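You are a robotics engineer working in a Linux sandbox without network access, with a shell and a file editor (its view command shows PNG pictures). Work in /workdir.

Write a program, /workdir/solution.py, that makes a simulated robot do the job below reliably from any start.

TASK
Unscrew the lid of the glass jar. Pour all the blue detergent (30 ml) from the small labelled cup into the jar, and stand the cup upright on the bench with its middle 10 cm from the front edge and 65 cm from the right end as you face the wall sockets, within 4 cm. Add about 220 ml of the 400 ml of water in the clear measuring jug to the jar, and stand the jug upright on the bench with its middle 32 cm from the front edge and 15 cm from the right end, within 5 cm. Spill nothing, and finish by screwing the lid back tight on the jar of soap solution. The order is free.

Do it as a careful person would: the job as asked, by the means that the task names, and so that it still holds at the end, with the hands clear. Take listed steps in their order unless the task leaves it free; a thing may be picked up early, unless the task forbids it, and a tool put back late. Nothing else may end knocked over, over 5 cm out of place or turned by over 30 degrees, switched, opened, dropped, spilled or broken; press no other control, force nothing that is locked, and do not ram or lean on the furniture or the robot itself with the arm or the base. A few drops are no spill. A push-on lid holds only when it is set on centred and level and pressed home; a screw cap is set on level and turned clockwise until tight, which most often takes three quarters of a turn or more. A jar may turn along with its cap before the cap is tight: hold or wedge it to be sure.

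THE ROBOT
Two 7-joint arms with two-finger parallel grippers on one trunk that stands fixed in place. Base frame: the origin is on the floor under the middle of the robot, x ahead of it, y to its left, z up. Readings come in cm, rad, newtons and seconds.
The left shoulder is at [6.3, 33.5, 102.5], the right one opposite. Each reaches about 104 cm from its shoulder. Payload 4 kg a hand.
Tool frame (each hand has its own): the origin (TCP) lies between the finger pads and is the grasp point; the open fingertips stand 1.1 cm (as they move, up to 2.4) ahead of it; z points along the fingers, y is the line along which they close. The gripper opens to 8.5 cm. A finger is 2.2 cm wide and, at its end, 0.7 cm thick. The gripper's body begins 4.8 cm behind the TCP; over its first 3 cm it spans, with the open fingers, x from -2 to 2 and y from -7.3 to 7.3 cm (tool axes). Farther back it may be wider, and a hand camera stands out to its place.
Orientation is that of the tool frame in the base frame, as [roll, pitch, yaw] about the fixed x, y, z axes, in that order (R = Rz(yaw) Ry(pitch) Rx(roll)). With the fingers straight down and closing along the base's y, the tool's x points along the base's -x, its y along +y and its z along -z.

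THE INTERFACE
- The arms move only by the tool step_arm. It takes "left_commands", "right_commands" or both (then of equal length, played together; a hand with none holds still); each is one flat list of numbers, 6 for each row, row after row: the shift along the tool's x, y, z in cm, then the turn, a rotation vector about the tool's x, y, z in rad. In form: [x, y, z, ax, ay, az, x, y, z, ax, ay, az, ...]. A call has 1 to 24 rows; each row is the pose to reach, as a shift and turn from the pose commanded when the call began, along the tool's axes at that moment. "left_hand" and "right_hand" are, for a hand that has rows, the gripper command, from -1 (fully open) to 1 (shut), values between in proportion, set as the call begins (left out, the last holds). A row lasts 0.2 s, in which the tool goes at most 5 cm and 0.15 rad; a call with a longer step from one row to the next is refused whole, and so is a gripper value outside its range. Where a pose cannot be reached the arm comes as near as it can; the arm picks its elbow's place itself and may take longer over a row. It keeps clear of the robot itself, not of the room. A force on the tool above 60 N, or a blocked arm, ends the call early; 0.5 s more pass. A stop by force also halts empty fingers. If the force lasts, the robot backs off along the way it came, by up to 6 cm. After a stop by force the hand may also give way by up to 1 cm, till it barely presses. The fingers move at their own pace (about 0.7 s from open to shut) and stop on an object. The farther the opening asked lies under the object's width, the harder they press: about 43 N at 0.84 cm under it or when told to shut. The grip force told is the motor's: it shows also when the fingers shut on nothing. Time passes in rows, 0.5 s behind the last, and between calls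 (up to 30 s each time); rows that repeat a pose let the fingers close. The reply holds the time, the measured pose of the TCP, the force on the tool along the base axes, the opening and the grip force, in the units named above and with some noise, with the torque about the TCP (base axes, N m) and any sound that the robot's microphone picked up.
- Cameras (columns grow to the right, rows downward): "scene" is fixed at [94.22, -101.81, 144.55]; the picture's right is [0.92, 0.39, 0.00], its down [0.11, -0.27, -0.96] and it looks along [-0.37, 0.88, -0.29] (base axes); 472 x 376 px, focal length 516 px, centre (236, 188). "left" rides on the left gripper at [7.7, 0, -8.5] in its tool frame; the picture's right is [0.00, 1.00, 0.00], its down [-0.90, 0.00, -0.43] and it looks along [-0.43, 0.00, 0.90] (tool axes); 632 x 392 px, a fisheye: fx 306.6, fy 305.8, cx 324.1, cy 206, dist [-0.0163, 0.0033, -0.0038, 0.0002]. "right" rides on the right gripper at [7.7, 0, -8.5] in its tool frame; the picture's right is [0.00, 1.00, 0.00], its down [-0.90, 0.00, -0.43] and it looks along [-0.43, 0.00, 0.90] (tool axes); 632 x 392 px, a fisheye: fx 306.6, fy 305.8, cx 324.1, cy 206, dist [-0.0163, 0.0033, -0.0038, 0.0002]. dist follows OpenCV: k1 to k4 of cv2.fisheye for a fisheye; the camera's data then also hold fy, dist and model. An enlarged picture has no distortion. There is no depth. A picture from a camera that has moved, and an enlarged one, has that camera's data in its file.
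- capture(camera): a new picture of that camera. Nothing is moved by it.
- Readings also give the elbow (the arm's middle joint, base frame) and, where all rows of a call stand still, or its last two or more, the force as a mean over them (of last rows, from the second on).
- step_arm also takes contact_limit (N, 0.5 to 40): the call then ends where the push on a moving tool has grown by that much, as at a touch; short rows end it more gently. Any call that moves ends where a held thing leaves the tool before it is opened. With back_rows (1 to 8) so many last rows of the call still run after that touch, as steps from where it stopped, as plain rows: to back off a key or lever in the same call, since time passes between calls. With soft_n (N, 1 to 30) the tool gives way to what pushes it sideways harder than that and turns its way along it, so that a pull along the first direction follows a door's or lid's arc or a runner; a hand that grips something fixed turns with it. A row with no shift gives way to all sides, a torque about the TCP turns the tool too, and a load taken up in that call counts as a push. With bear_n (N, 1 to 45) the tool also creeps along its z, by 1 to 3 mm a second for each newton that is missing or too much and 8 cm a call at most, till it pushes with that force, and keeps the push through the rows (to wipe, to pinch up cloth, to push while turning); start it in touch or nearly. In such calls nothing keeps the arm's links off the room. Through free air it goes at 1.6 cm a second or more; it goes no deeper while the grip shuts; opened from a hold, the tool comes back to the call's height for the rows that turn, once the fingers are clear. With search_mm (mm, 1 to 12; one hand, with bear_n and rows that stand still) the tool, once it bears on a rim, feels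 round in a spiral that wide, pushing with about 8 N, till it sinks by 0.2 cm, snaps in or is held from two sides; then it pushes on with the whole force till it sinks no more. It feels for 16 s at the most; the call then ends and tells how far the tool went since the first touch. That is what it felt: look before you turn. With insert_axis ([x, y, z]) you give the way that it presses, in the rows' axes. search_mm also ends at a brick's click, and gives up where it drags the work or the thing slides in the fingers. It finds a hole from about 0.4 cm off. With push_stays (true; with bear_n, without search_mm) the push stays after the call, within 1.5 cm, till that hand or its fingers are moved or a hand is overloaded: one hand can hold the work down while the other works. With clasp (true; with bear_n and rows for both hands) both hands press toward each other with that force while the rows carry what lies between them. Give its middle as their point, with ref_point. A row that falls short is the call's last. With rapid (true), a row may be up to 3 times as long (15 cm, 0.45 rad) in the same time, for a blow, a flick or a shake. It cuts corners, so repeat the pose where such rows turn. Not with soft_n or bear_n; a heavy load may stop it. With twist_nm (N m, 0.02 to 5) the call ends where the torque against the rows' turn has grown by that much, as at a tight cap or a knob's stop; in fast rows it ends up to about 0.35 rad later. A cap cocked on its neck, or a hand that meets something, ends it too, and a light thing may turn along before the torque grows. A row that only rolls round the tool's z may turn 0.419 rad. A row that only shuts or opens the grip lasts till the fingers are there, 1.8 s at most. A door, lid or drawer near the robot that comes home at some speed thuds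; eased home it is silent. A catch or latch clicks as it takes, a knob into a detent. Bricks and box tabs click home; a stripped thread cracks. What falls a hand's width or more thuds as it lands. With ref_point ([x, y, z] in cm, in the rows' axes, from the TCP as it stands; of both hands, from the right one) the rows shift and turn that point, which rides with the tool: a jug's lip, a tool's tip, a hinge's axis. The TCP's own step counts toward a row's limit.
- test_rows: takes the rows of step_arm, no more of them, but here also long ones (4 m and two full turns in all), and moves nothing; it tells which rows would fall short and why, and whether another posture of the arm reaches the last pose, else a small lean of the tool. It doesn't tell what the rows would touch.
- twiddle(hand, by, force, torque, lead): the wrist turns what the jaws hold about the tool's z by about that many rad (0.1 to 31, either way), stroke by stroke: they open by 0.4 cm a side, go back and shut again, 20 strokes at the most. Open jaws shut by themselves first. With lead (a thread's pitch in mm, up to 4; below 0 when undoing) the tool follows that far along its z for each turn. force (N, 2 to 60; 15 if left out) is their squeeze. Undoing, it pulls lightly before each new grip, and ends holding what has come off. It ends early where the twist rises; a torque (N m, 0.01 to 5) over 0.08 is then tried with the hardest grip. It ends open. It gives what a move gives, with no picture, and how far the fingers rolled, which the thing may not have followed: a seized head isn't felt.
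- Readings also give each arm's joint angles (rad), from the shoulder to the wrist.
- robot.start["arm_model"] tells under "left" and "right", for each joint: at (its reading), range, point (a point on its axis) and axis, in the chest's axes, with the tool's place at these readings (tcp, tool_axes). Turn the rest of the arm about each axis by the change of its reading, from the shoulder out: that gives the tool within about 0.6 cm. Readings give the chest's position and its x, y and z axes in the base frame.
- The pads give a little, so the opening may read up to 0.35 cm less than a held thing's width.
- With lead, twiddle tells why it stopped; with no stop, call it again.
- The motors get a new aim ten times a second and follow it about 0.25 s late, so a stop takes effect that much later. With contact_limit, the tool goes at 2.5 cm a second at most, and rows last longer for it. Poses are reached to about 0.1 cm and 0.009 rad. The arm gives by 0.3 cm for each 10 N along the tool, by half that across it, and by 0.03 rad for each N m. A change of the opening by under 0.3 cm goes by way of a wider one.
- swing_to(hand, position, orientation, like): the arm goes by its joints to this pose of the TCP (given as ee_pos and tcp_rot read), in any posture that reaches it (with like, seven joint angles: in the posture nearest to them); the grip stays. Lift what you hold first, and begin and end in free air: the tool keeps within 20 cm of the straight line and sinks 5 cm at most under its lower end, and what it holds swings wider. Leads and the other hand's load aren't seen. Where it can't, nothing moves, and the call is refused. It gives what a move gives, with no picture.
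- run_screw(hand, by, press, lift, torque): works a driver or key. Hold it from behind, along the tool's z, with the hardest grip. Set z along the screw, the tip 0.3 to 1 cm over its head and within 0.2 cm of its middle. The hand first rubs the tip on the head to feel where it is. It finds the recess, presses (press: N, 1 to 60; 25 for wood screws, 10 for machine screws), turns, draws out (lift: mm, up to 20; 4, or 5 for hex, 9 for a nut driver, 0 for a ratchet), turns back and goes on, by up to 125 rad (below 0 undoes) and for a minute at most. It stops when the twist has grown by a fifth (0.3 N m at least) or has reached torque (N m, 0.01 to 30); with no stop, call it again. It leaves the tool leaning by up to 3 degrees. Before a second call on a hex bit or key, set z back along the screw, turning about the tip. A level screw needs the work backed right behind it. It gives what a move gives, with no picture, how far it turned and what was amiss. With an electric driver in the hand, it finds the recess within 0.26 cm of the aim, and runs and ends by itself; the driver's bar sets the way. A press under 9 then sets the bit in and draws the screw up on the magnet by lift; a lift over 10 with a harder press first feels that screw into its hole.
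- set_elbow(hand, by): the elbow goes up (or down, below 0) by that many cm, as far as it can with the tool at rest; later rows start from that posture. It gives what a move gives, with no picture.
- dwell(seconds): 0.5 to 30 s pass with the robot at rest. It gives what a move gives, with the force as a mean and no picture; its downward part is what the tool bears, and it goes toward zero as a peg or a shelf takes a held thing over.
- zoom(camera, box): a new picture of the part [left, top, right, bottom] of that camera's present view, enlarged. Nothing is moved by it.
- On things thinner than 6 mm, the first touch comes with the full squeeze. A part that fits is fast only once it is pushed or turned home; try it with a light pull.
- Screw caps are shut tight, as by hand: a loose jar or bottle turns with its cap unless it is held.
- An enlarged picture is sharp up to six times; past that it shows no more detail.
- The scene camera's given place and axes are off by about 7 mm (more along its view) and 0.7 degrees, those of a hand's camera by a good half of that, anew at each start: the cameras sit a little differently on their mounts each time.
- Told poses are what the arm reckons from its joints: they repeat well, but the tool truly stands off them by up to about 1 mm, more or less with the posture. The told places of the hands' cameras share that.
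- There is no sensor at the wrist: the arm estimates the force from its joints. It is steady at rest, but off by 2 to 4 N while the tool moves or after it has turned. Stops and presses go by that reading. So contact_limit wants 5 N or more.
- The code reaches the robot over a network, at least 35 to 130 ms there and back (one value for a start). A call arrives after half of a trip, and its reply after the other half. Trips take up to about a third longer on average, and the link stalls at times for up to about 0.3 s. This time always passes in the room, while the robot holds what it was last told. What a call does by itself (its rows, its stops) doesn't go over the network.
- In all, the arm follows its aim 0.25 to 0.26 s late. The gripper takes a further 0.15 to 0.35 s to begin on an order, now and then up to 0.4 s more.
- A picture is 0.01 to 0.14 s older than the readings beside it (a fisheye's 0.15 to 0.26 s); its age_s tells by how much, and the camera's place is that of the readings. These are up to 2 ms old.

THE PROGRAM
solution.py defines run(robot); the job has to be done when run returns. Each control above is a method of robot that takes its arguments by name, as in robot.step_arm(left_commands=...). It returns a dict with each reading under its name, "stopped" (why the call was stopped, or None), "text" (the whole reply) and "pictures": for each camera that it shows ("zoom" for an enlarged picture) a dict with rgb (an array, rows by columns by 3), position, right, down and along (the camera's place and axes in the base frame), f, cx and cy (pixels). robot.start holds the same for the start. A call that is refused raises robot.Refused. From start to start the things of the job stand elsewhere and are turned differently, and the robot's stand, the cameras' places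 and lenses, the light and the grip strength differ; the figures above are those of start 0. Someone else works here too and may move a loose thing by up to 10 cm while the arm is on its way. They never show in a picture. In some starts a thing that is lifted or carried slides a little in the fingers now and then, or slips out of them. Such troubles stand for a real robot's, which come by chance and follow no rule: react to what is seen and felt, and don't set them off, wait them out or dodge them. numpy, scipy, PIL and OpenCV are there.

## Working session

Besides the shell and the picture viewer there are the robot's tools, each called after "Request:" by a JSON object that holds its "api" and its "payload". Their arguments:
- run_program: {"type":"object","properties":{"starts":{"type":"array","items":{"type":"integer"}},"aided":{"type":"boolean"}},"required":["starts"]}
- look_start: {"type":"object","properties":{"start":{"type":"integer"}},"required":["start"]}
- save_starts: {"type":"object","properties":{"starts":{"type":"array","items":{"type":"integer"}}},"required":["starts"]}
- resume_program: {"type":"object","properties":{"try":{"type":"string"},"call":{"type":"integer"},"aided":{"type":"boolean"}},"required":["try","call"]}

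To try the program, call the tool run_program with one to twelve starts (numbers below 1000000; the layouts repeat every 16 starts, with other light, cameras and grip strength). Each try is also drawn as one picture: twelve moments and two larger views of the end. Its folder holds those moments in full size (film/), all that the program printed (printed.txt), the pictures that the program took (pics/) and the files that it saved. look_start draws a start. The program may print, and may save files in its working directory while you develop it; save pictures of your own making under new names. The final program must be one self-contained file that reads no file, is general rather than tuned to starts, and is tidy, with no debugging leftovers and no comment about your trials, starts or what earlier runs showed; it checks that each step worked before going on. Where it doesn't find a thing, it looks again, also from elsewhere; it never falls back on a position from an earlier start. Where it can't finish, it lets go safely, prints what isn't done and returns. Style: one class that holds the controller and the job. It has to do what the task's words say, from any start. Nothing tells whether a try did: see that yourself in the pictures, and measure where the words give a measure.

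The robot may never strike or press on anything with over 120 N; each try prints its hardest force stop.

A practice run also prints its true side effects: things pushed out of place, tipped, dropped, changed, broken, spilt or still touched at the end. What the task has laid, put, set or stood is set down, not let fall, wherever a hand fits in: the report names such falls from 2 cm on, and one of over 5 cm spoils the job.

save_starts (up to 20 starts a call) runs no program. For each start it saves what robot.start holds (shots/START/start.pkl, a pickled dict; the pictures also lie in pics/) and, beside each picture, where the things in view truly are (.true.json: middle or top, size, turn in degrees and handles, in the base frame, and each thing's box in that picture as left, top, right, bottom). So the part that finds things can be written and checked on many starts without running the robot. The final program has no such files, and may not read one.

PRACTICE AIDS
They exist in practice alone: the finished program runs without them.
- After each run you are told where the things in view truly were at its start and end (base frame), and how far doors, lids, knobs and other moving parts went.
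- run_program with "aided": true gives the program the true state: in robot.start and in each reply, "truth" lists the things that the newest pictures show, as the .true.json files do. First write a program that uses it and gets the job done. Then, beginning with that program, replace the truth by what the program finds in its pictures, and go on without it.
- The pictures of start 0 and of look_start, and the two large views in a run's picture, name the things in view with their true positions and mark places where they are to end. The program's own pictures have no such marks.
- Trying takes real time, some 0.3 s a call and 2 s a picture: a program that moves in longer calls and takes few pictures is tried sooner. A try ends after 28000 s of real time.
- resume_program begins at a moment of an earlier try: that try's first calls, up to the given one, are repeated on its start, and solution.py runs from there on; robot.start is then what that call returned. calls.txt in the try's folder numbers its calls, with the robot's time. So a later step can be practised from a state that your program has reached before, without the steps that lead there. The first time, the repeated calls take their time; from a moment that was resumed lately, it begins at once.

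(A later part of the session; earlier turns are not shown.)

Request:
{"api": "run_program", "payload": {"starts": [0,1,2,4,5,7,8,11,13,14], "aided": true}}

```text
start 0: the program ran to its end; ended at 9 s after 19 calls; force stops 0; side effects: none; picture: runs/015_start0/film.png
truly, at the start (base frame, cm): coin jar middle [58.1, -1.2, 94.2], turned -48.0 degrees; detergent cup middle [58.0, 19.7, 93.5], turned -85.0 degrees; measuring jug middle [51.7, -18.7, 97.2], turned -166.0 degrees; lid middle [58.1, -1.2, 98.7], turned -48.0 degrees; spray bottle trigger middle [68.3, 24.5, 112.5], turned to -0.0 degrees (shut 0.0, open 20.0); spray bottle middle [72.0, 24.5, 103.5], turned 0.0 degrees
truly, at the end (base frame, cm): coin jar middle [58.1, -1.2, 94.2], turned -48.0 degrees; detergent cup middle [58.0, 19.7, 93.5], turned -85.0 degrees; measuring jug middle [51.7, -18.7, 97.2], turned -166.0 degrees; spray bottle trigger middle [68.3, 24.5, 112.5], turned to -0.0 degrees (shut 0.0, open 20.0); spray bottle middle [72.0, 24.5, 103.5], turned 0.0 degrees; lid middle [58.1, -1.2, 98.7], turned -48.0 degrees; test stand speed knob middle [71.2, 36.5, 93.9], turned to 0.0 degrees (shut 0.0, open 270.0); bath lid middle [80.0, 8.0, 105.0], turned -90.0 degrees; bath start key middle [73.2, 2.5, 94.6], slid to -0.0 (shut 0.0, open 0.3); ultrasonic bath middle [80.0, 8.0, 96.8], turned -90.0 degrees; test flywheel middle [80.0, 44.0, 100.0], turned to -0.0 degrees (shut 0.0, open 360.0); sponge middle [57.1, 55.0, 91.6]; motor test stand middle [80.0, 44.0, 94.2], turned -90.0 degrees
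truly, parts that move: spray bottle trigger turns from 0 (shut) to 20 (open) degrees: -0 at the start, -0 to -0 on the way, -0 at the end; test stand speed knob turns from 0 (shut) to 270 (open) degrees: 0 at the start, 0 to 0 on the way, 0 at the end; bath start key slides from 0 (shut) to 3 (open) mm: -0 at the start, -0 to -0 on the way, -0 at the end; test stand run key slides from 0 (shut) to 3 (open) mm: -0 at the start, -0 to -0 on the way, -0 at the end; test flywheel turns from 0 (shut) to 360 (open) degrees: -0 at the start, -0 to -0 on the way, -0 at the end

start 1: the program ran to its end; ended at 9 s after 19 calls; force stops 0; side effects: none; picture: runs/015_start1/film.png
truly, at the start (base frame, cm): coin jar middle [61.2, -15.4, 94.2], turned 0.0 degrees; detergent cup middle [61.9, 8.1, 93.5], turned -169.0 degrees; measuring jug middle [62.5, -35.5, 97.2], turned 170.0 degrees; lid middle [61.2, -15.4, 98.7], turned 0.0 degrees; spray bottle trigger middle [73.3, 14.5, 112.5], turned to -0.0 degrees (shut 0.0, open 20.0)
truly, at the end (base frame, cm): coin jar middle [61.2, -15.4, 94.2], turned 0.0 degrees; detergent cup middle [61.9, 8.1, 93.5], turned -169.0 degrees; measuring jug middle [62.5, -35.5, 97.2], turned 170.0 degrees; lid middle [61.2, -15.4, 98.7], turned 0.0 degrees; spray bottle trigger middle [73.3, 14.5, 112.5], turned to -0.0 degrees (shut 0.0, open 20.0); spray bottle middle [77.0, 14.5, 103.5], turned 0.0 degrees; test stand speed knob middle [76.2, 26.5, 93.9], turned to 0.0 degrees (shut 0.0, open 270.0); sponge middle [62.1, 45.0, 91.6]; bath start key middle [78.2, -7.5, 94.6], slid to -0.0 (shut 0.0, open 0.3); test flywheel middle [85.0, 34.0, 100.0], turned to -0.0 degrees (shut 0.0, open 360.0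); bath lid middle [85.0, -2.0, 105.0], turned -90.0 degrees; motor test stand middle [85.0, 34.0, 94.2], turned -90.0 degrees
truly, parts that move: spray bottle trigger turns from 0 (shut) to 20 (open) degrees: -0 at the start, -0 to -0 on the way, -0 at the end; test stand speed knob turns from 0 (shut) to 270 (open) degrees: 0 at the start, 0 to 0 on the way, 0 at the end; test stand run key slides from 0 (shut) to 3 (open) mm: -0 at the start, -0 to -0 on the way, -0 at the end; bath start key slides from 0 (shut) to 3 (open) mm: -0 at the start, -0 to -0 on the way, -0 at the end; test flywheel turns from 0 (shut) to 360 (open) degrees: -0 at the start, -0 to -0 on the way, -0 at the end

start 2: the program ran to its end; ended at 8 s after 19 calls; force stops 0; side effects: none; picture: runs/015_start2/film.png
truly, at the start (base frame, cm): coin jar middle [66.8, -5.6, 94.2], turned -146.0 degrees; detergent cup middle [66.3, 12.9, 93.5], turned 176.0 degrees; measuring jug middle [64.3, -24.6, 97.2], turned -27.0 degrees; lid middle [66.8, -5.6, 98.7], turned -146.0 degrees; spray bottle trigger middle [78.3, 14.5, 112.5], turned to -0.0 degrees (shut 0.0, open 20.0)
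truly, at the end (base frame, cm): coin jar middle [66.8, -5.6, 94.2], turned -146.0 degrees; detergent cup middle [66.3, 12.9, 93.5], turned 176.0 degrees; measuring jug middle [64.3, -24.6, 97.2], turned -27.0 degrees; spray bottle trigger middle [78.3, 14.5, 112.5], turned to -0.0 degrees (shut 0.0, open 20.0); lid middle [66.8, -5.6, 98.7], turned -146.0 degrees; spray bottle middle [82.0, 14.5, 103.5], turned 0.0 degrees; sponge middle [67.1, 45.0, 91.6]; test stand speed knob middle [81.2, 26.5, 93.9], turned to 0.0 degrees (shut 0.0, open 270.0); test stand run key middle [81.7, 33.1, 94.3], slid to -0.0 (shut 0.0, open 0.3); bath start key middle [83.2, -7.5, 94.6], slid to -0.0 (shut 0.0, open 0.3)
truly, parts that move: spray bottle trigger turns from 0 (shut) to 20 (open) degrees: -0 at the start, -0 to -0 on the way, -0 at the end; test stand speed knob turns from 0 (shut) to 270 (open) degrees: 0 at the start, 0 to 0 on the way, 0 at the end; test stand run key slides from 0 (shut) to 3 (open) mm: -0 at the start, -0 to -0 on the way, -0 at the end; bath start key slides from 0 (shut) to 3 (open) mm: -0 at the start, -0 to -0 on the way, -0 at the end

start 4: the program ran to its end; ended at 8 s after 19 calls; force stops 0; side effects: none; picture: runs/015_start4/film.png
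truly, at the start (base frame, cm): coin jar middle [64.1, -13.1, 94.2], turned 64.0 degrees; detergent cup middle [64.4, 10.1, 93.5], turned 63.0 degrees; measuring jug middle [62.7, -36.2, 97.2], turned -27.0 degrees; lid middle [64.1, -13.1, 98.7], turned 64.0 degrees; spray bottle trigger middle [73.3, 14.5, 112.5], turned to -0.0 degrees (shut 0.0, open 20.0)
truly, at the end (base frame, cm): coin jar middle [64.1, -13.1, 94.2], turned 64.0 degrees; detergent cup middle [64.4, 10.1, 93.5], turned 63.0 degrees; measuring jug middle [62.7, -36.2, 97.2], turned -27.0 degrees; spray bottle trigger middle [73.3, 14.5, 112.5], turned to -0.0 degrees (shut 0.0, open 20.0); lid middle [64.1, -13.1, 98.7], turned 64.0 degrees; spray bottle middle [77.0, 14.5, 103.5], turned 0.0 degrees; test stand speed knob middle [76.2, 26.5, 93.9], turned to 0.0 degrees (shut 0.0, open 270.0); sponge middle [62.1, 45.0, 91.6]; test stand run key middle [76.7, 33.1, 94.3], slid to -0.0 (shut 0.0, open 0.3); bath start key middle [78.2, -7.5, 94.6], slid to -0.0 (shut 0.0, open 0.3); test flywheel middle [85.0, 34.0, 100.0], turned to -0.0 degrees (shut 0.0, open 360.0); bath lid middle [85.0, -2.0, 105.0], turned -90.0 degrees; motor test stand middle [85.0, 34.0, 94.2], turned -90.0 degrees
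truly, parts that move: spray bottle trigger turns from 0 (shut) to 20 (open) degrees: -0 at the start, -0 to -0 on the way, -0 at the end; test stand speed knob turns from 0 (shut) to 270 (open) degrees: 0 at the start, 0 to 0 on the way, 0 at the end; test stand run key slides from 0 (shut) to 3 (open) mm: -0 at the start, -0 to -0 on the way, -0 at the end; bath start key slides from 0 (shut) to 3 (open) mm: -0 at the start, -0 to -0 on the way, -0 at the end; test flywheel turns from 0 (shut) to 360 (open) degrees: -0 at the start, -0 to -0 on the way, -0 at the end

start 5: the program ran to its end; ended at 8 s after 19 calls; force stops 0; side effects: none; picture: runs/015_start5/film.png
truly, at the start (base frame, cm): coin jar middle [65.2, -2.1, 94.2], turned 11.0 degrees; detergent cup middle [66.4, 23.7, 93.5], turned -80.0 degrees; measuring jug middle [67.1, -18.4, 97.2], turned -98.0 degrees; lid middle [65.2, -2.1, 98.7], turned 11.0 degrees
truly, at the end (base frame, cm): coin jar middle [65.2, -2.1, 94.2], turned 11.0 degrees; detergent cup middle [66.4, 23.7, 93.5], turned -80.0 degrees; measuring jug middle [67.1, -18.4, 97.2], turned -98.0 degrees; spray bottle trigger middle [78.3, 24.5, 112.5], turned to -0.0 degrees (shut 0.0, open 20.0); lid middle [65.2, -2.1, 98.7], turned 11.0 degrees; spray bottle middle [82.0, 24.5, 103.5], turned 0.0 degrees; test stand speed knob middle [81.2, 36.5, 93.9], turned to 0.0 degrees (shut 0.0, open 270.0); bath lid middle [90.0, 8.0, 105.0], turned -90.0 degrees
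truly, parts that move: spray bottle trigger turns from 0 (shut) to 20 (open) degrees: -0 at the start, -0 to -0 on the way, -0 at the end; test stand speed knob turns from 0 (shut) to 270 (open) degrees: 0 at the start, 0 to 0 on the way, 0 at the end

start 7: the program ran to its end; ended at 8 s after 19 calls; force stops 0; side effects: none; picture: runs/015_start7/film.png
truly, at the start (base frame, cm): coin jar middle [69.4, -3.2, 94.2], turned 100.0 degrees; detergent cup middle [66.2, 18.9, 93.5], turned -137.0 degrees; measuring jug middle [64.8, -18.1, 97.2], turned -88.0 degrees; lid middle [69.4, -3.2, 98.7], turned 100.0 degrees
truly, at the end (base frame, cm): coin jar middle [69.4, -3.2, 94.2], turned 100.0 degrees; detergent cup middle [66.2, 18.9, 93.5], turned -137.0 degrees; measuring jug middle [64.8, -18.1, 97.2], turned -88.0 degrees; spray bottle trigger middle [78.3, 19.5, 112.5], turned to -0.0 degrees (shut 0.0, open 20.0); lid middle [69.4, -3.2, 98.7], turned 100.0 degrees; spray bottle middle [82.0, 19.5, 103.5], turned 0.0 degrees; test stand speed knob middle [81.2, 31.5, 93.9], turned to 0.0 degrees (shut 0.0, open 270.0); sponge middle [67.1, 50.0, 91.6]; test stand run key middle [81.7, 38.1, 94.3], slid to -0.0 (shut 0.0, open 0.3)
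truly, parts that move: spray bottle trigger turns from 0 (shut) to 20 (open) degrees: -0 at the start, -0 to -0 on the way, -0 at the end; test stand speed knob turns from 0 (shut) to 270 (open) degrees: 0 at the start, 0 to 0 on the way, 0 at the end; test stand run key slides from 0 (shut) to 3 (open) mm: -0 at the start, -0 to -0 on the way, -0 at the end

start 8: the program ran to its end; ended at 8 s after 19 calls; force stops 0; side effects: none; picture: runs/015_start8/film.png
truly, at the start (base frame, cm): coin jar middle [61.5, 0.0, 94.2], turned -123.0 degrees; detergent cup middle [59.5, 16.9, 93.5], turned -99.0 degrees; measuring jug middle [58.9, -20.1, 97.2], turned 31.0 degrees; lid middle [61.5, 0.0, 98.7], turned -123.0 degrees; spray bottle trigger middle [73.3, 19.5, 112.5], turned to -0.0 degrees (shut 0.0, open 20.0)
truly, at the end (base frame, cm): coin jar middle [61.5, 0.0, 94.2], turned -123.0 degrees; detergent cup middle [59.5, 16.9, 93.5], turned -99.0 degrees; measuring jug middle [58.9, -20.1, 97.2], turned 31.0 degrees; spray bottle trigger middle [73.3, 19.5, 112.5], turned to -0.0 degrees (shut 0.0, open 20.0); lid middle [61.5, 0.0, 98.7], turned -123.0 degrees; spray bottle middle [77.0, 19.5, 103.5], turned 0.0 degrees; test stand speed knob middle [76.2, 31.5, 93.9], turned to 0.0 degrees (shut 0.0, open 270.0); test stand run key middle [76.7, 38.1, 94.3], slid to -0.0 (shut 0.0, open 0.3); sponge middle [62.1, 50.0, 91.6]; bath start key middle [78.2, -2.5, 94.6], slid to -0.0 (shut 0.0, open 0.3); bath lid middle [85.0, 3.0, 105.0], turned -90.0 degrees; test flywheel middle [85.0, 39.0, 100.0], turned to -0.0 degrees (shut 0.0, open 360.0)
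truly, parts that move: spray bottle trigger turns from 0 (shut) to 20 (open) degrees: -0 at the start, -0 to -0 on the way, -0 at the end; test stand speed knob turns from 0 (shut) to 270 (open) degrees: 0 at the start, 0 to 0 on the way, 0 at the end; test stand run key slides from 0 (shut) to 3 (open) mm: -0 at the start, -0 to -0 on the way, -0 at the end; bath start key slides from 0 (shut) to 3 (open) mm: -0 at the start, -0 to -0 on the way, -0 at the end; test flywheel turns from 0 (shut) to 360 (open) degrees: -0 at the start, -0 to -0 on the way, -0 at the end

start 11: the program ran to its end; ended at 8 s after 19 calls; force stops 0; side effects: none; picture: runs/015_start11/film.png
truly, at the start (base frame, cm): coin jar middle [58.0, -4.3, 94.2], turned 158.0 degrees; detergent cup middle [59.7, 12.9, 93.5], turned 56.0 degrees; measuring jug middle [55.4, -31.2, 97.2], turned 127.0 degrees; lid middle [58.0, -4.3, 98.7], turned 158.0 degrees; spray bottle trigger middle [68.3, 14.5, 112.5], turned to -0.0 degrees (shut 0.0, open 20.0); spray bottle middle [72.0, 14.5, 103.5], turned 0.0 degrees
truly, at the end (base frame, cm): coin jar middle [58.0, -4.3, 94.2], turned 158.0 degrees; detergent cup middle [59.7, 12.9, 93.5], turned 56.0 degrees; measuring jug middle [55.4, -31.2, 97.2], turned 127.0 degrees; spray bottle trigger middle [68.3, 14.5, 112.5], turned to -0.0 degrees (shut 0.0, open 20.0); lid middle [58.0, -4.3, 98.7], turned 158.0 degrees; spray bottle middle [72.0, 14.5, 103.5], turned 0.0 degrees; test stand speed knob middle [71.2, 26.5, 93.9], turned to 0.0 degrees (shut 0.0, open 270.0); test stand run key middle [71.7, 33.1, 94.3], slid to -0.0 (shut 0.0, open 0.3); sponge middle [57.1, 45.0, 91.6]; bath start key middle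 [73.2, -7.5, 94.6], slid to -0.0 (shut 0.0, open 0.3); test flywheel middle [80.0, 34.0, 100.0], turned to -0.0 degrees (shut 0.0, open 360.0); bath lid middle [80.0, -2.0, 105.0], turned -90.0 degrees; motor test stand middle [80.0, 34.0, 94.2], turned -90.0 degrees; ultrasonic bath middle [80.0, -2.0, 96.8], turned -90.0 degrees
truly, parts that move: spray bottle trigger turns from 0 (shut) to 20 (open) degrees: -0 at the start, -0 to -0 on the way, -0 at the end; test stand speed knob turns from 0 (shut) to 270 (open) degrees: 0 at the start, 0 to 0 on the way, 0 at the end; bath start key slides from 0 (shut) to 3 (open) mm: -0 at the start, -0 to -0 on the way, -0 at the end; test flywheel turns from 0 (shut) to 360 (open) degrees: -0 at the start, -0 to -0 on the way, -0 at the end; test stand run key slides from 0 (shut) to 3 (open) mm: -0 at the start, -0 to -0 on the way, -0 at the end

start 13: the program ran to its end; ended at 8 s after 19 calls; force stops 0; side effects: none; picture: runs/015_start13/film.png
truly, at the start (base frame, cm): coin jar middle [55.5, -4.0, 94.2], turned 146.0 degrees; detergent cup middle [58.3, 23.2, 93.5], turned 79.0 degrees; measuring jug middle [60.3, -22.3, 97.2], turned -67.0 degrees; lid middle [55.5, -4.0, 98.7], turned 146.0 degrees; spray bottle trigger middle [68.3, 24.5, 112.5], turned to -0.0 degrees (shut 0.0, open 20.0); spray bottle middle [72.0, 24.5, 103.5], turned 0.0 degrees
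truly, at the end (base frame, cm): coin jar middle [55.5, -4.0, 94.2], turned 146.0 degrees; detergent cup middle [58.3, 23.2, 93.5], turned 79.0 degrees; measuring jug middle [60.3, -22.3, 97.2], turned -67.0 degrees; spray bottle trigger middle [68.3, 24.5, 112.5], turned to -0.0 degrees (shut 0.0, open 20.0); lid middle [55.5, -4.0, 98.7], turned 146.0 degrees; spray bottle middle [72.0, 24.5, 103.5], turned 0.0 degrees; test stand speed knob middle [71.2, 36.5, 93.9], turned to 0.0 degrees (shut 0.0, open 270.0); bath lid middle [80.0, 8.0, 105.0], turned -90.0 degrees; bath start key middle [73.2, 2.5, 94.6], slid to -0.0 (shut 0.0, open 0.3); ultrasonic bath middle [80.0, 8.0, 96.8], turned -90.0 degrees; test flywheel middle [80.0, 44.0, 100.0], turned to -0.0 degrees (shut 0.0, open 360.0); sponge middle [57.1, 55.0, 91.6]; motor test stand middle [80.0, 44.0, 94.2], turned -90.0 degrees
truly, parts that move: spray bottle trigger turns from 0 (shut) to 20 (open) degrees: -0 at the start, -0 to -0 on the way, -0 at the end; test stand speed knob turns from 0 (shut) to 270 (open) degrees: 0 at the start, 0 to 0 on the way, 0 at the end; test stand run key slides from 0 (shut) to 3 (open) mm: -0 at the start, -0 to -0 on the way, -0 at the end; bath start key slides from 0 (shut) to 3 (open) mm: -0 at the start, -0 to -0 on the way, -0 at the end; test flywheel turns from 0 (shut) to 360 (open) degrees: -0 at the start, -0 to -0 on the way, -0 at the end

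start 14: the program ran to its end; ended at 9 s after 19 calls; force stops 0; side effects: none; picture: runs/015_start14/film.png
truly, at the start (base frame, cm): coin jar middle [57.1, -13.9, 94.2], turned -99.0 degrees; detergent cup middle [58.4, 9.0, 93.5], turned 96.0 degrees; measuring jug middle [56.3, -35.1, 97.2], turned -79.0 degrees; lid middle [57.1, -13.9, 98.7], turned -99.0 degrees; spray bottle trigger middle [68.3, 14.5, 112.5], turned to -0.0 degrees (shut 0.0, open 20.0); spray bottle middle [72.0, 14.5, 103.5], turned 0.0 degrees
truly, at the end (base frame, cm): coin jar middle [57.1, -13.9, 94.2], turned -99.0 degrees; detergent cup middle [58.4, 9.0, 93.5], turned 96.0 degrees; measuring jug middle [56.3, -35.1, 97.2], turned -79.0 degrees; spray bottle trigger middle [68.3, 14.5, 112.5], turned to -0.0 degrees (shut 0.0, open 20.0); lid middle [57.1, -13.9, 98.7], turned -99.0 degrees; spray bottle middle [72.0, 14.5, 103.5], turned 0.0 degrees; test stand speed knob middle [71.2, 26.5, 93.9], turned to 0.0 degrees (shut 0.0, open 270.0); test stand run key middle [71.7, 33.1, 94.3], slid to -0.0 (shut 0.0, open 0.3); sponge middle [57.1, 45.0, 91.6]; bath start key middle [73.2, -7.5, 94.6], slid to -0.0 (shut 0.0, open 0.3); test flywheel middle [80.0, 34.0, 100.0], turned to -0.0 degrees (shut 0.0, open 360.0); bath lid middle [80.0, -2.0, 105.0], turned -90.0 degrees; motor test stand middle [80.0, 34.0, 94.2], turned -90.0 degrees; ultrasonic bath middle [80.0, -2.0, 96.8], turned -90.0 degrees
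truly, parts that move: spray bottle trigger turns from 0 (shut) to 20 (open) degrees: -0 at the start, -0 to -0 on the way, -0 at the end; test stand speed knob turns from 0 (shut) to 270 (open) degrees: 0 at the start, 0 to 0 on the way, 0 at the end; test stand run key slides from 0 (shut) to 3 (open) mm: -0 at the start, -0 to -0 on the way, -0 at the end; bath start key slides from 0 (shut) to 3 (open) mm: -0 at the start, -0 to -0 on the way, -0 at the end; test flywheel turns from 0 (shut) to 360 (open) degrees: -0 at the start, -0 to -0 on the way, -0 at the end
```

```bash
cd /workdir; D=$(ls -d runs/* | tail -1); cat $D/log.txt | cut -c1-900; for d in $(ls -d runs/* | tail -10); do echo $d $(tail -1 $d/log.txt); done
```

```text
None [(array([ 0. ,  0.1, -0. ]), [0.206, 0.323, -0.077, 0.976, 0.024, 1.847, 2.871]), (array([ 0. , -0.1,  0. ]), [0.312, 0.314, 0.101, 0.983, -0.031, 1.843, 2.918])]
None [(array([-3.5, -1.2, -0.1]), [-0.3, 0.668, -1.478, 0.869, 0.773, 2.051, 3.06]), (array([-3.6,  1.1, -0.1]), [-0.304, 0.668, -1.485, 0.874, 0.775, 2.051, 3.054])]
None [(array([-8.3,  7.7, -1. ]), [-0.305, 0.674, -1.51, 0.881, 0.792, 2.051, 3.06]), (array([-8.2,  2.2, -1.1]), [-0.316, 0.667, -1.494, 0.89, 0.773, 2.037, 3.067])]
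None [(array([4.7, 5.5, 5.1]), [-0.312, 0.684, -1.552, 0.911, 0.827, 2.051, 3.058]), (array([4.7, 4.3, 5. ]), [-0.312, 0.682, -1.536, 0.902, 0.812, 2.053, 3.063])]
None [(array([-3.3, -2. , -0.6]), [-0.326, 0.679, -1.545, 0.918, 0.812, 2.037, 3.067]), (array([ 0.5,  0. , 12.8]), [-0.316, 0.691, -1.581, 0.93, 0.85, 2.053, 3.063])]
None [(array([ -5.3, -16.3,   7.5]), [-0.3, 0.691, -1.511, 0.881, 0.778, 2.044, 2.955]), (array([-0.5, 13.1, 11.9]), [-0.323, 0.71, -1.656, 0.984, 0.911, 2.051, 3.06])]
{'stopped': None, 'text': 'right hand would fall short: row 1 (row 1: joint 6, 7 at its end (1 is at the shoulder); short by 2.7 cm and 0.0 rad; another posture of the arm reaches the last pose)', 'right hand would fall short': 'row 1 (row 1: joint 6, 7 at its end (1 is at the shoulder); short by 2.7 cm and 0.0 rad; another posture of the arm reaches the last pose)', 'truth': [{'name': 'coin jar', 'centre': [61.5, 0.0, 94.2], 'size': [8.0, 8.0, 8.4], 'yaw': -123.0, 'tilt': 0, 'foot_top_z': [90.0, 98.4]}, {'name': 'detergent cup', 'centre': [59.5, 16.9, 93.5], 'size': [4.8, 4.7, 7.0], 'yaw': -99.0, 'tilt': 0, 'foot_top_z': [90.0, 97.0]}, {'name': 'measuring jug', 'centre': [58.9, -20.1, 97.2], 'size': [17.3, 12.0, 14.5], 'yaw': 31.0, 'tilt': 0, 'foot_top_z': [90.0, 104.5], 'handles': [[65.8, -15.9, 98.0]]}, {'name': 'spray bottle trigger', 'centre': [73.3, 19.5, 112.5], 'handles': [[72.6,
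45.4698052406311 1797992505.3678324
runs/015_start0 46.0227210521698 1797992505.384131
runs/015_start1 40.316081047058105 1797992564.3549063
runs/015_start11 40.52065062522888 1797992562.924639
runs/015_start13 39.96079444885254 1797992564.3400657
runs/015_start14 36.414628982543945 1797992616.9054391
runs/015_start2 45.406190633773804 1797992505.3637557
runs/015_start4 37.911622285842896 1797992563.4881523
runs/015_start5 45.26570105552673 1797992505.3957028
runs/015_start7 35.731791257858276 1797992617.5381882
runs/015_start8 45.4698052406311 1797992505.3678324
```

```bash
cd /workdir; ls; ls dev runs; cat dev/base.py
```

```text
dev
pics
runs
shots
solution.py
start0
dev:
all_left0.png
all_left1.png
all_right0.png
all_right1.png
all_scene0.png
base.py
e1.py
e2.py
e3.py
e4.py
e5.py
e6.py
e7.py
e8.py
e9.py
log.txt
m.png
m1.py
m2.py
mont.py
summ.py
vis.py

runs:
002_start4
003_start3
004_start12
005_start12
006_start12
007_start12
008_start12
009_start12
010_start12
011_start12
012_start12
013_start12
014_start12
015_start0
015_start1
015_start11
015_start13
015_start14
015_start2
015_start4
015_start5
015_start7
015_start8
import numpy as np, cv2, pickle, time
from scipy.spatial.transform import Rotation as Rot
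_LOG=open("log.txt","w",buffering=1)
import builtins
def print(*a): builtins.print(*a,file=_LOG)

def frame(heading, pitch):
    """tool z toward heading (deg), pitched down (deg); camera (tool x) on top"""
    h,p=np.radians(heading),np.radians(pitch)
    z=np.array([np.cos(h)*np.cos(p),np.sin(h)*np.cos(p),-np.sin(p)])
    x=np.array([np.cos(h)*np.sin(p),np.sin(h)*np.sin(p),np.cos(p)])
    return np.column_stack([x,np.cross(z,x),z])
def rz(d): return Rot.from_euler('z',d,degrees=True).as_matrix()
def dirv(d): return np.array([np.cos(np.radians(d)),np.sin(np.radians(d)),0])
class B:
    def __init__(s,robot):
        s.r=robot; s.last=robot.start; s.T={}; s.note(robot.start); s.shots=[]
    def note(s,rep):
        if 'left_ee_pos' in rep: s.last=rep
        for l in rep['text'].split('\n'):
            if l.startswith('heard'): print('   !!',l,rep.get('clock'),rep.get('heard'))
        tr=rep.get('truth')
        if tr:
            s.raw=tr
            L=tr['things'] if isinstance(tr,dict) and 'things' in tr else tr
            if isinstance(L,dict):
                L=[t for v in L.values() for t in (v['things'] if isinstance(v,dict) else v)]
            for t in L: s.T[t['name']]=t
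        return rep
    def pose(s,h):
        return np.array(s.last[h+'_ee_pos'],float),Rot.from_euler('xyz',s.last[h+'_tcp_rot']).as_matrix()
    def show(s,h,tag=''):
        l=s.last
        print(tag,'t',l['clock'],h,l[h+'_ee_pos'],l[h+'_tcp_rot'],'F',l[h+'_contact_force'],'T',l[h+'_ft_torque'],'w',l[h+'_grip_width'],l[h+'_gripper_force'])
    def path(s,h,poses,grip=None,**kw):
        p0,R0=s.pose(h)
        for i in range(0,len(poses),24):
            ch=poses[i:i+24]; rows=[]
            for p,R in ch: rows+=list(R0.T@(p-p0))+list(Rot.from_matrix(R0.T@R).as_rotvec())
            a={h+'_commands':[float(v) for v in rows]}
            if grip is not None: a[h+'_hand']=grip
            rep=s.note(s.r.step_arm(**a,**kw))
            if rep['stopped']: print('STOP',rep['stopped']); return rep
            p0,R0=ch[-1]
        return rep
    def move(s,h,p=None,R=None,v=4,w=0.13,**kw):
        p0,R0=s.pose(h); p=p0 if p is None else np.array(p,float); R=R0 if R is None else R
        rv=Rot.from_matrix(R0.T@R).as_rotvec()
        n=int(max(1,np.ceil(np.linalg.norm(p-p0)/v),np.ceil(np.linalg.norm(rv)/w)))
        return s.path(h,[(p0+(p-p0)*k/n,R0@Rot.from_rotvec(rv*k/n).as_matrix()) for k in range(1,n+1)],**kw)
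    def turn(s,h,c,axis,deg,w=0.1,shift=(0,0,0),**kw):
        p0,R0=s.pose(h); n=int(np.ceil(abs(np.radians(deg))/w)); P=[]
        for k in range(1,n+1):
            Q=Rot.from_rotvec(np.array(axis)*np.radians(deg)*k/n).as_matrix()
            P.append((c+Q@(p0-c)+np.array(shift)*k/n,Q@R0))
        return s.path(h,P,**kw)
    def grip(s,h,width,n=1):
        return s.note(s.r.step_arm(**{h+'_commands':[0]*6*n,h+'_hand':float(np.clip(1-2*width/8.5,-1,1))}))
    def swing(s,h,p,R,**kw):
        return s.note(s.r.swing_to(hand=h,position=[float(v) for v in p],orientation=[float(v) for v in Rot.from_matrix(R).as_euler('xyz')],**kw))
    def cap(s,c,tag=''):
        rep=s.note(s.r.capture(camera=c)); s.shots.append((tag,c,rep)); return rep['pictures'][c]
    def zoom(s,c,box,tag=''):
        rep=s.note(s.r.zoom(camera=c,box=[int(np.clip(b,0,m)) for b,m in zip(box,[472,376]*2 if c=='scene' else [632,392]*2)])); s.shots.append((tag,c,rep)); return rep['pictures']['zoom']
    def save(s): pickle.dump(s.shots,open('shots.pkl','wb'))
def proj(pic,P):
    d=np.atleast_2d(P)-pic['position']; x,y,z=d@pic['right'],d@pic['down'],d@pic['along']
    if pic.get('model')=='fisheye':
        r=np.hypot(x,y)+1e-12; t=np.arctan2(r,z); k=pic['dist']; td=t*(1+k[0]*t**2+k[1]*t**4+k[2]*t**6+k[3]*t**8)
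        return np.stack([pic['f']*td*x/r+pic['cx'],pic['fy']*td*y/r+pic['cy']],-1)
    return np.stack([pic['f']*x/z+pic['cx'],pic.get('fy',pic['f'])*y/z+pic['cy']],-1)
def ready(b):
    for h,sg in (('left',1),('right',-1)):
        b.move(h,[42,sg*28,122])
        p,R=b.pose(h)
        b.path(h,[(p,R@Rot.from_rotvec([0,0,-sg*np.pi*k/9]).as_matrix()) for k in range(1,10)])
def look(b,h,target,heading,campitch,dist,half,tag=''):
    R=frame(heading,campitch-25.5)
    al=R@np.array([-0.43,0,0.903]); cam=target-al*dist; p=cam-R@np.array([7.7,0,-8.5])
    b.move(h,p,R); b.path(h,[b.pose(h)]*2)
    print(tag,'err',np.round(b.pose(h)[0]-p,2),b.last[h+'_joint angles'])
    pic=b.r.start['pictures'][h]; box=pic['f']*np.arctan(half/dist)
    return b.zoom(h,[pic['cx']-box,pic['cy']-box,pic['cx']+box,pic['cy']+box],tag)
LIM=np.array([3.054,2.199,3.054,2.53,3.054,2.042,3.054])
def wrap(a): return (a+np.pi)%(2*np.pi)-np.pi
def postures(h,p,R,sw=np.radians(np.arange(-30,91,10))):
    s=1 if h=='left' else -1; S=np.array([6.2,33.3*s,102.5]); L1,L2=42.08,31.43
    W=p-30.95*R[:,2]; d=np.linalg.norm(W-S)
    if d>L1+L2-0.02 or d<24.3: return np.zeros((0,7))
    n=(W-S)/d; up=np.array([0,0,1.])-n[2]*n; up/=np.linalg.norm(up); out=s*np.cross(up,n)
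    a=(L1**2-L2**2+d*d)/(2*d); r=np.sqrt(L1**2-a*a); Q=[]
    for w in sw:
        e=np.cos(w)*up+np.sin(w)*out; u=(a*n+r*e)/L1; f=(d*n-L1*u)/L2; y=np.cross(e,n)
        A=np.column_stack([np.cross(y,u),y,u]); F=np.column_stack([np.cross(y,f),y,f])
        a1,a2,a3=Rot.from_matrix(A).as_euler('ZYZ'); a5,a6,a7=Rot.from_matrix(F.T@R@rz(180)).as_euler('ZYZ')
        q4=np.arccos(u@f)
        for (b1,b2,b3) in ((a1,a2,a3),(a1+np.pi,-a2,a3+np.pi)):
            for (b5,b6,b7) in ((a5,a6,a7),(a5+np.pi,-a6,a7+np.pi)):
                Q.append(wrap(np.array([-s*b1,b2,s*b3,q4,s*b5,b6,s*b7])))
    return np.array(Q)
def best(h,p,R):
    Q=postures(h,p,R)
    if not len(Q): return None
    return Q[np.argmin(((Q/LIM)**4).sum(1))]
def go(b,h,p,R):
    q=best(h,np.array(p,float),R); print('like',q.round(2))
    b.swing(h,p,R,like=[float(v) for v in q]); print('got',b.last[h+'_joint angles'])
```

```bash
cd /workdir; cat dev/vis.py; cat dev/e9.py; cat dev/mont.py; cat dev/m2.py
```

```text
import numpy as np, cv2, pickle, itertools
from scipy.spatial.transform import Rotation as Rot
from scipy.optimize import least_squares
from base import proj,dirv,frame,rz
def axes(p): return np.column_stack([p['right'],p['down'],p['along']])
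def fix(p,x):
    A=axes(p); q=dict(p); q['position']=p['position']+A@x[3:6]; A=A@Rot.from_rotvec(x[:3]).as_matrix()
    q['right'],q['down'],q['along']=A.T; return q
def rays(p,uv):
    uv=np.atleast_2d(uv); return np.column_stack([(uv[:,0]-p['cx'])/p['f'],(uv[:,1]-p['cy'])/p['f'],np.ones(len(uv))])@axes(p).T
def onz(p,uv,z):
    d=rays(p,uv); return p['position']+d*((z-p['position'][2])/d[:,2])[:,None]
def plane(p,o,a,b,na,nb,res):
    g=o+np.arange(nb)[:,None,None]*res*np.array(b)+np.arange(na)[None,:,None]*res*np.array(a)
    uv=proj(p,g.reshape(-1,3)).reshape(nb,na,2).astype(np.float32)-0.5
    return cv2.remap(p['rgb'],uv[...,0],uv[...,1],cv2.INTER_CUBIC)
def calib(pics,c,z=90,half=22,res=0.05,verbose=True):
    sift=cv2.SIFT_create(3000,contrastThreshold=0.008); F=[]
    o=np.array([c[0]-half,c[1]-half,z]); n=int(2*half/res)
    for p in pics:
        im=plane(p,o,[1,0,0],[0,1,0],n,n,res); g=cv2.cvtColor(im,cv2.COLOR_RGB2GRAY)
        k,d=sift.detectAndCompute(g,cv2.erode((g>0).astype(np.uint8),np.ones((15,15))))
        P=np.array([[o[0]+q.pt[0]*res,o[1]+q.pt[1]*res,z] for q in k]); F.append((P,proj(p,P),d))
    M=[]
    for i,j in itertools.combinations(range(len(pics)),2):
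        m=[a for a,b in cv2.BFMatcher().knnMatch(F[i][2],F[j][2],k=2) if a.distance<0.75*b.distance]
        a=np.array([q.queryIdx for q in m],int);b=np.array([q.trainIdx for q in m],int)
        ok=np.linalg.norm(F[i][0][a]-F[j][0][b],axis=1)<2.5
        if ok.sum()>8: M.append((i,j,F[i][1][a[ok]],F[j][1][b[ok]]))
    def res_(x):
        q=[fix(p,x) for p in pics]
        return np.concatenate([(onz(q[i],a,z)-onz(q[j],b,z))[:,:2].ravel() for i,j,a,b in M])
    r=least_squares(res_,np.zeros(6),loss='soft_l1',f_scale=0.05,x_scale=[.01]*3+[.3]*3)
    r=least_squares(res_,r.x,loss='cauchy',f_scale=0.04,x_scale=[.01]*3+[.3]*3)
    if verbose: print([(i,j,len(a)) for i,j,a,b in M],r.x.round(4),np.median(abs(res_(0*r.x))),np.median(abs(r.fun)))
    return r.x
def grid(im,res,step=1.0):
    im=im.copy(); n=int(round(step/res))
    for y in range(0,im.shape[0],n):
        for x in range(0,im.shape[1],n):
            big=(x//n)%5==0 and (y//n)%5==0
            cv2.circle(im,(x,y),2 if big else 1,(255,0,0) if big else (0,0,255),-1)
    return im
def save(f,im): cv2.imwrite(f,im[...,::-1] if im.ndim==3 else im)
def both(b,T):
    a={};P={}
    for h,(p,R) in T.items():
        p0,R0=b.pose(h); P[h]=np.r_[R0.T@(np.array(p)-p0),Rot.from_matrix(R0.T@R).as_rotvec()]
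    n=int(max(max(np.ceil(np.linalg.norm(v[:3])/4.5),np.ceil(np.linalg.norm(v[3:])/0.14)) for v in P.values()))
    r=b.note(b.r.step_arm(**{h+'_commands':[float(x) for k in list(range(1,n+1))+[n] for x in v*k/n] for h,v in P.items()}))
    print(r['stopped'],[((b.pose(h)[0]-T[h][0]).round(1),r[h+'_joint angles']) for h in T])
def cam(target,heading,campitch,dist):
    R=frame(heading,campitch-25.5); return np.array(target)-R@np.array([-0.43,0,0.903])*dist-R@np.array([7.7,0,-8.5]),R
def run(robot):
    b=B(robot); UP=np.array([0,0,1.]); t0=time.time()
    def z(h,half,tag):
        p=robot.start['pictures'][h]; half=min(half,p['cy'],392-p['cy']); b.zoom(h,[p['cx']-half,p['cy']-half,p['cx']+half,p['cy']+half],tag)
    V=[lambda s:([48,22*s,120],frame(180,90)),lambda s:([54,24*s,120],frame(90*s,90)),lambda s:cam([63,20*s-5,90],0,88,42),lambda s:cam([63,14*s-5,90],-25*s,58,42)]
    for k,v in enumerate(V):
        both(b,{'left':v(1),'right':v(-1)})
        for h in('left','right'): z(h,180,'s%d'%k)
    J='measuring jug'; yaw=b.T[J]['yaw']; jug=np.array(b.T[J]['centre'])-1.4*dirv(yaw); jar=np.array(b.T['coin jar']['centre']); cup=np.array(b.T['detergent cup']['centre'])
    both(b,{'right':cam(jug,0,88,34),'left':cam(cup,-30,60,28)}); z('right',125,'jug'); z('left',140,'cup')
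    both(b,{'right':cam(jar,45,75,30),'left':cam(jar,-40,52,30)}); z('right',140,'jar'); z('left',140,'jar')
    r=robot.test_rows(right_commands=[0,0,-5,0,0,0,0,0,80,0,0,0]); print(r)
    print(time.time()-t0, t0)
    b.save()
import sys,glob
from PIL import Image
# mont.py out ncols height files...
out,n,h=sys.argv[1],int(sys.argv[2]),int(sys.argv[3])
ims=[Image.open(f).convert('RGB') for f in sys.argv[4:]]
ims=[i.resize((int(i.width*h/i.height),h),Image.LANCZOS) for i in ims]
w=max(i.width for i in ims)
M=Image.new('RGB',(w*n,h*((len(ims)+n-1)//n)))
for j,i in enumerate(ims): M.paste(i,(j%n*w,j//n*h))
M.save(out)
from vis import *
from scipy.ndimage import map_coordinates, gaussian_filter
S=pickle.load(open('../runs/014_start12/shots.pkl','rb'))
L=[(t,r['pictures']['zoom']) for t,c,r in S if c=='left' and 'zoom' in r['pictures']]
Rr=[(t,r['pictures']['zoom']) for t,c,r in S if c=='right' and t=='jug']
xl=calib([p for t,p in L[-4:]],[60,-2]); xr=np.array([-0.0055,-0.0041,-0.0023,0.0053,0.1735,0.5361])
L=[(t,fix(p,xl)) for t,p in L]; Rr=[fix(p,xr) for t,p in Rr]
S0=pickle.load(open('../runs/004_start12/shots.pkl','rb'))
P0=[fix(r['pictures']['zoom'],xr) for t,c,r in S0 if c=='right']
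a=np.linspace(0,2*np.pi,180,endpoint=False); C=np.column_stack([np.cos(a),np.sin(a),0*a])
from scipy.optimize import minimize
def fit(pics,c,r,sel=slice(None)):
    G=[]
    for p in pics:
        g=np.log(p['rgb'].astype(float)+20); G.append([[gaussian_filter(g[...,k],1.0,order=o) for o in((0,1),(1,0))] for k in range(3)])
    def sc(x):
        s=0
        for p,g in zip(pics,G):
            uv=proj(p,x[:3]+x[3]*C)-0.5; t=np.roll(uv,1,0)-np.roll(uv,-1,0); t/=np.linalg.norm(t,axis=1)[:,None]
            e=np.sqrt(sum((map_coordinates(gx,uv.T[::-1],order=1)*t[:,1]-map_coordinates(gy,uv.T[::-1],order=1)*t[:,0])**2 for gx,gy in g))
            s+=np.mean((e/(e+0.03))[sel])
        return -s/len(pics)
    rng=np.random.default_rng(0); x0=np.r_[c,r]; X=x0+rng.uniform(-1,1,(1500,4))*[.2,.2,.6,.2]; X=X[np.argsort([sc(x) for x in X])[:5]]
    o=min((minimize(sc,x,method='Nelder-Mead',options=dict(initial_simplex=np.vstack([x,x+0.04*np.eye(4)]))) for x in X),key=lambda o:o.fun)
    print(o.x.round(3),round(o.fun,3)); return o.x
def draw(p,xs):
    im=p['rgb'].copy()
    for x in xs:
        for u in proj(p,x[:3]+x[3]*C[::5]): cv2.circle(im,(int(u[0]),int(u[1])),1,(255,0,0),-1)
    return im
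print('jug full'); A=[fit(P0,[61.92,-22.45,95.5],5.1),fit(P0[:5],[61.92,-22.45,90.3],4.75),fit(P0,[61.92,-22.45,104.5],5.9)]
print('jug after'); B=[fit(Rr,[76.8,-23.15,92.9],4.9),fit(Rr,[76.8,-23.15,90.3],4.75)]
P=[p for t,p in L[-4:]]
print('jar'); D=[fit(P,[58.6,-1.1,95.6],3.75),fit(P,[58.6,-1.1,90.4],3.75),fit(P,[58.6,-1.1,98.4],3.9)]
save('m.png',cv2.resize(np.vstack([np.hstack([draw(P0[2],A),draw(Rr[0],B),draw(Rr[1],B)]),np.hstack([draw(P[1],D),draw(P[3],D),L[-6][1]['rgb']])]),None,fx=0.75,fy=0.75,interpolation=cv2.INTER_AREA))
```

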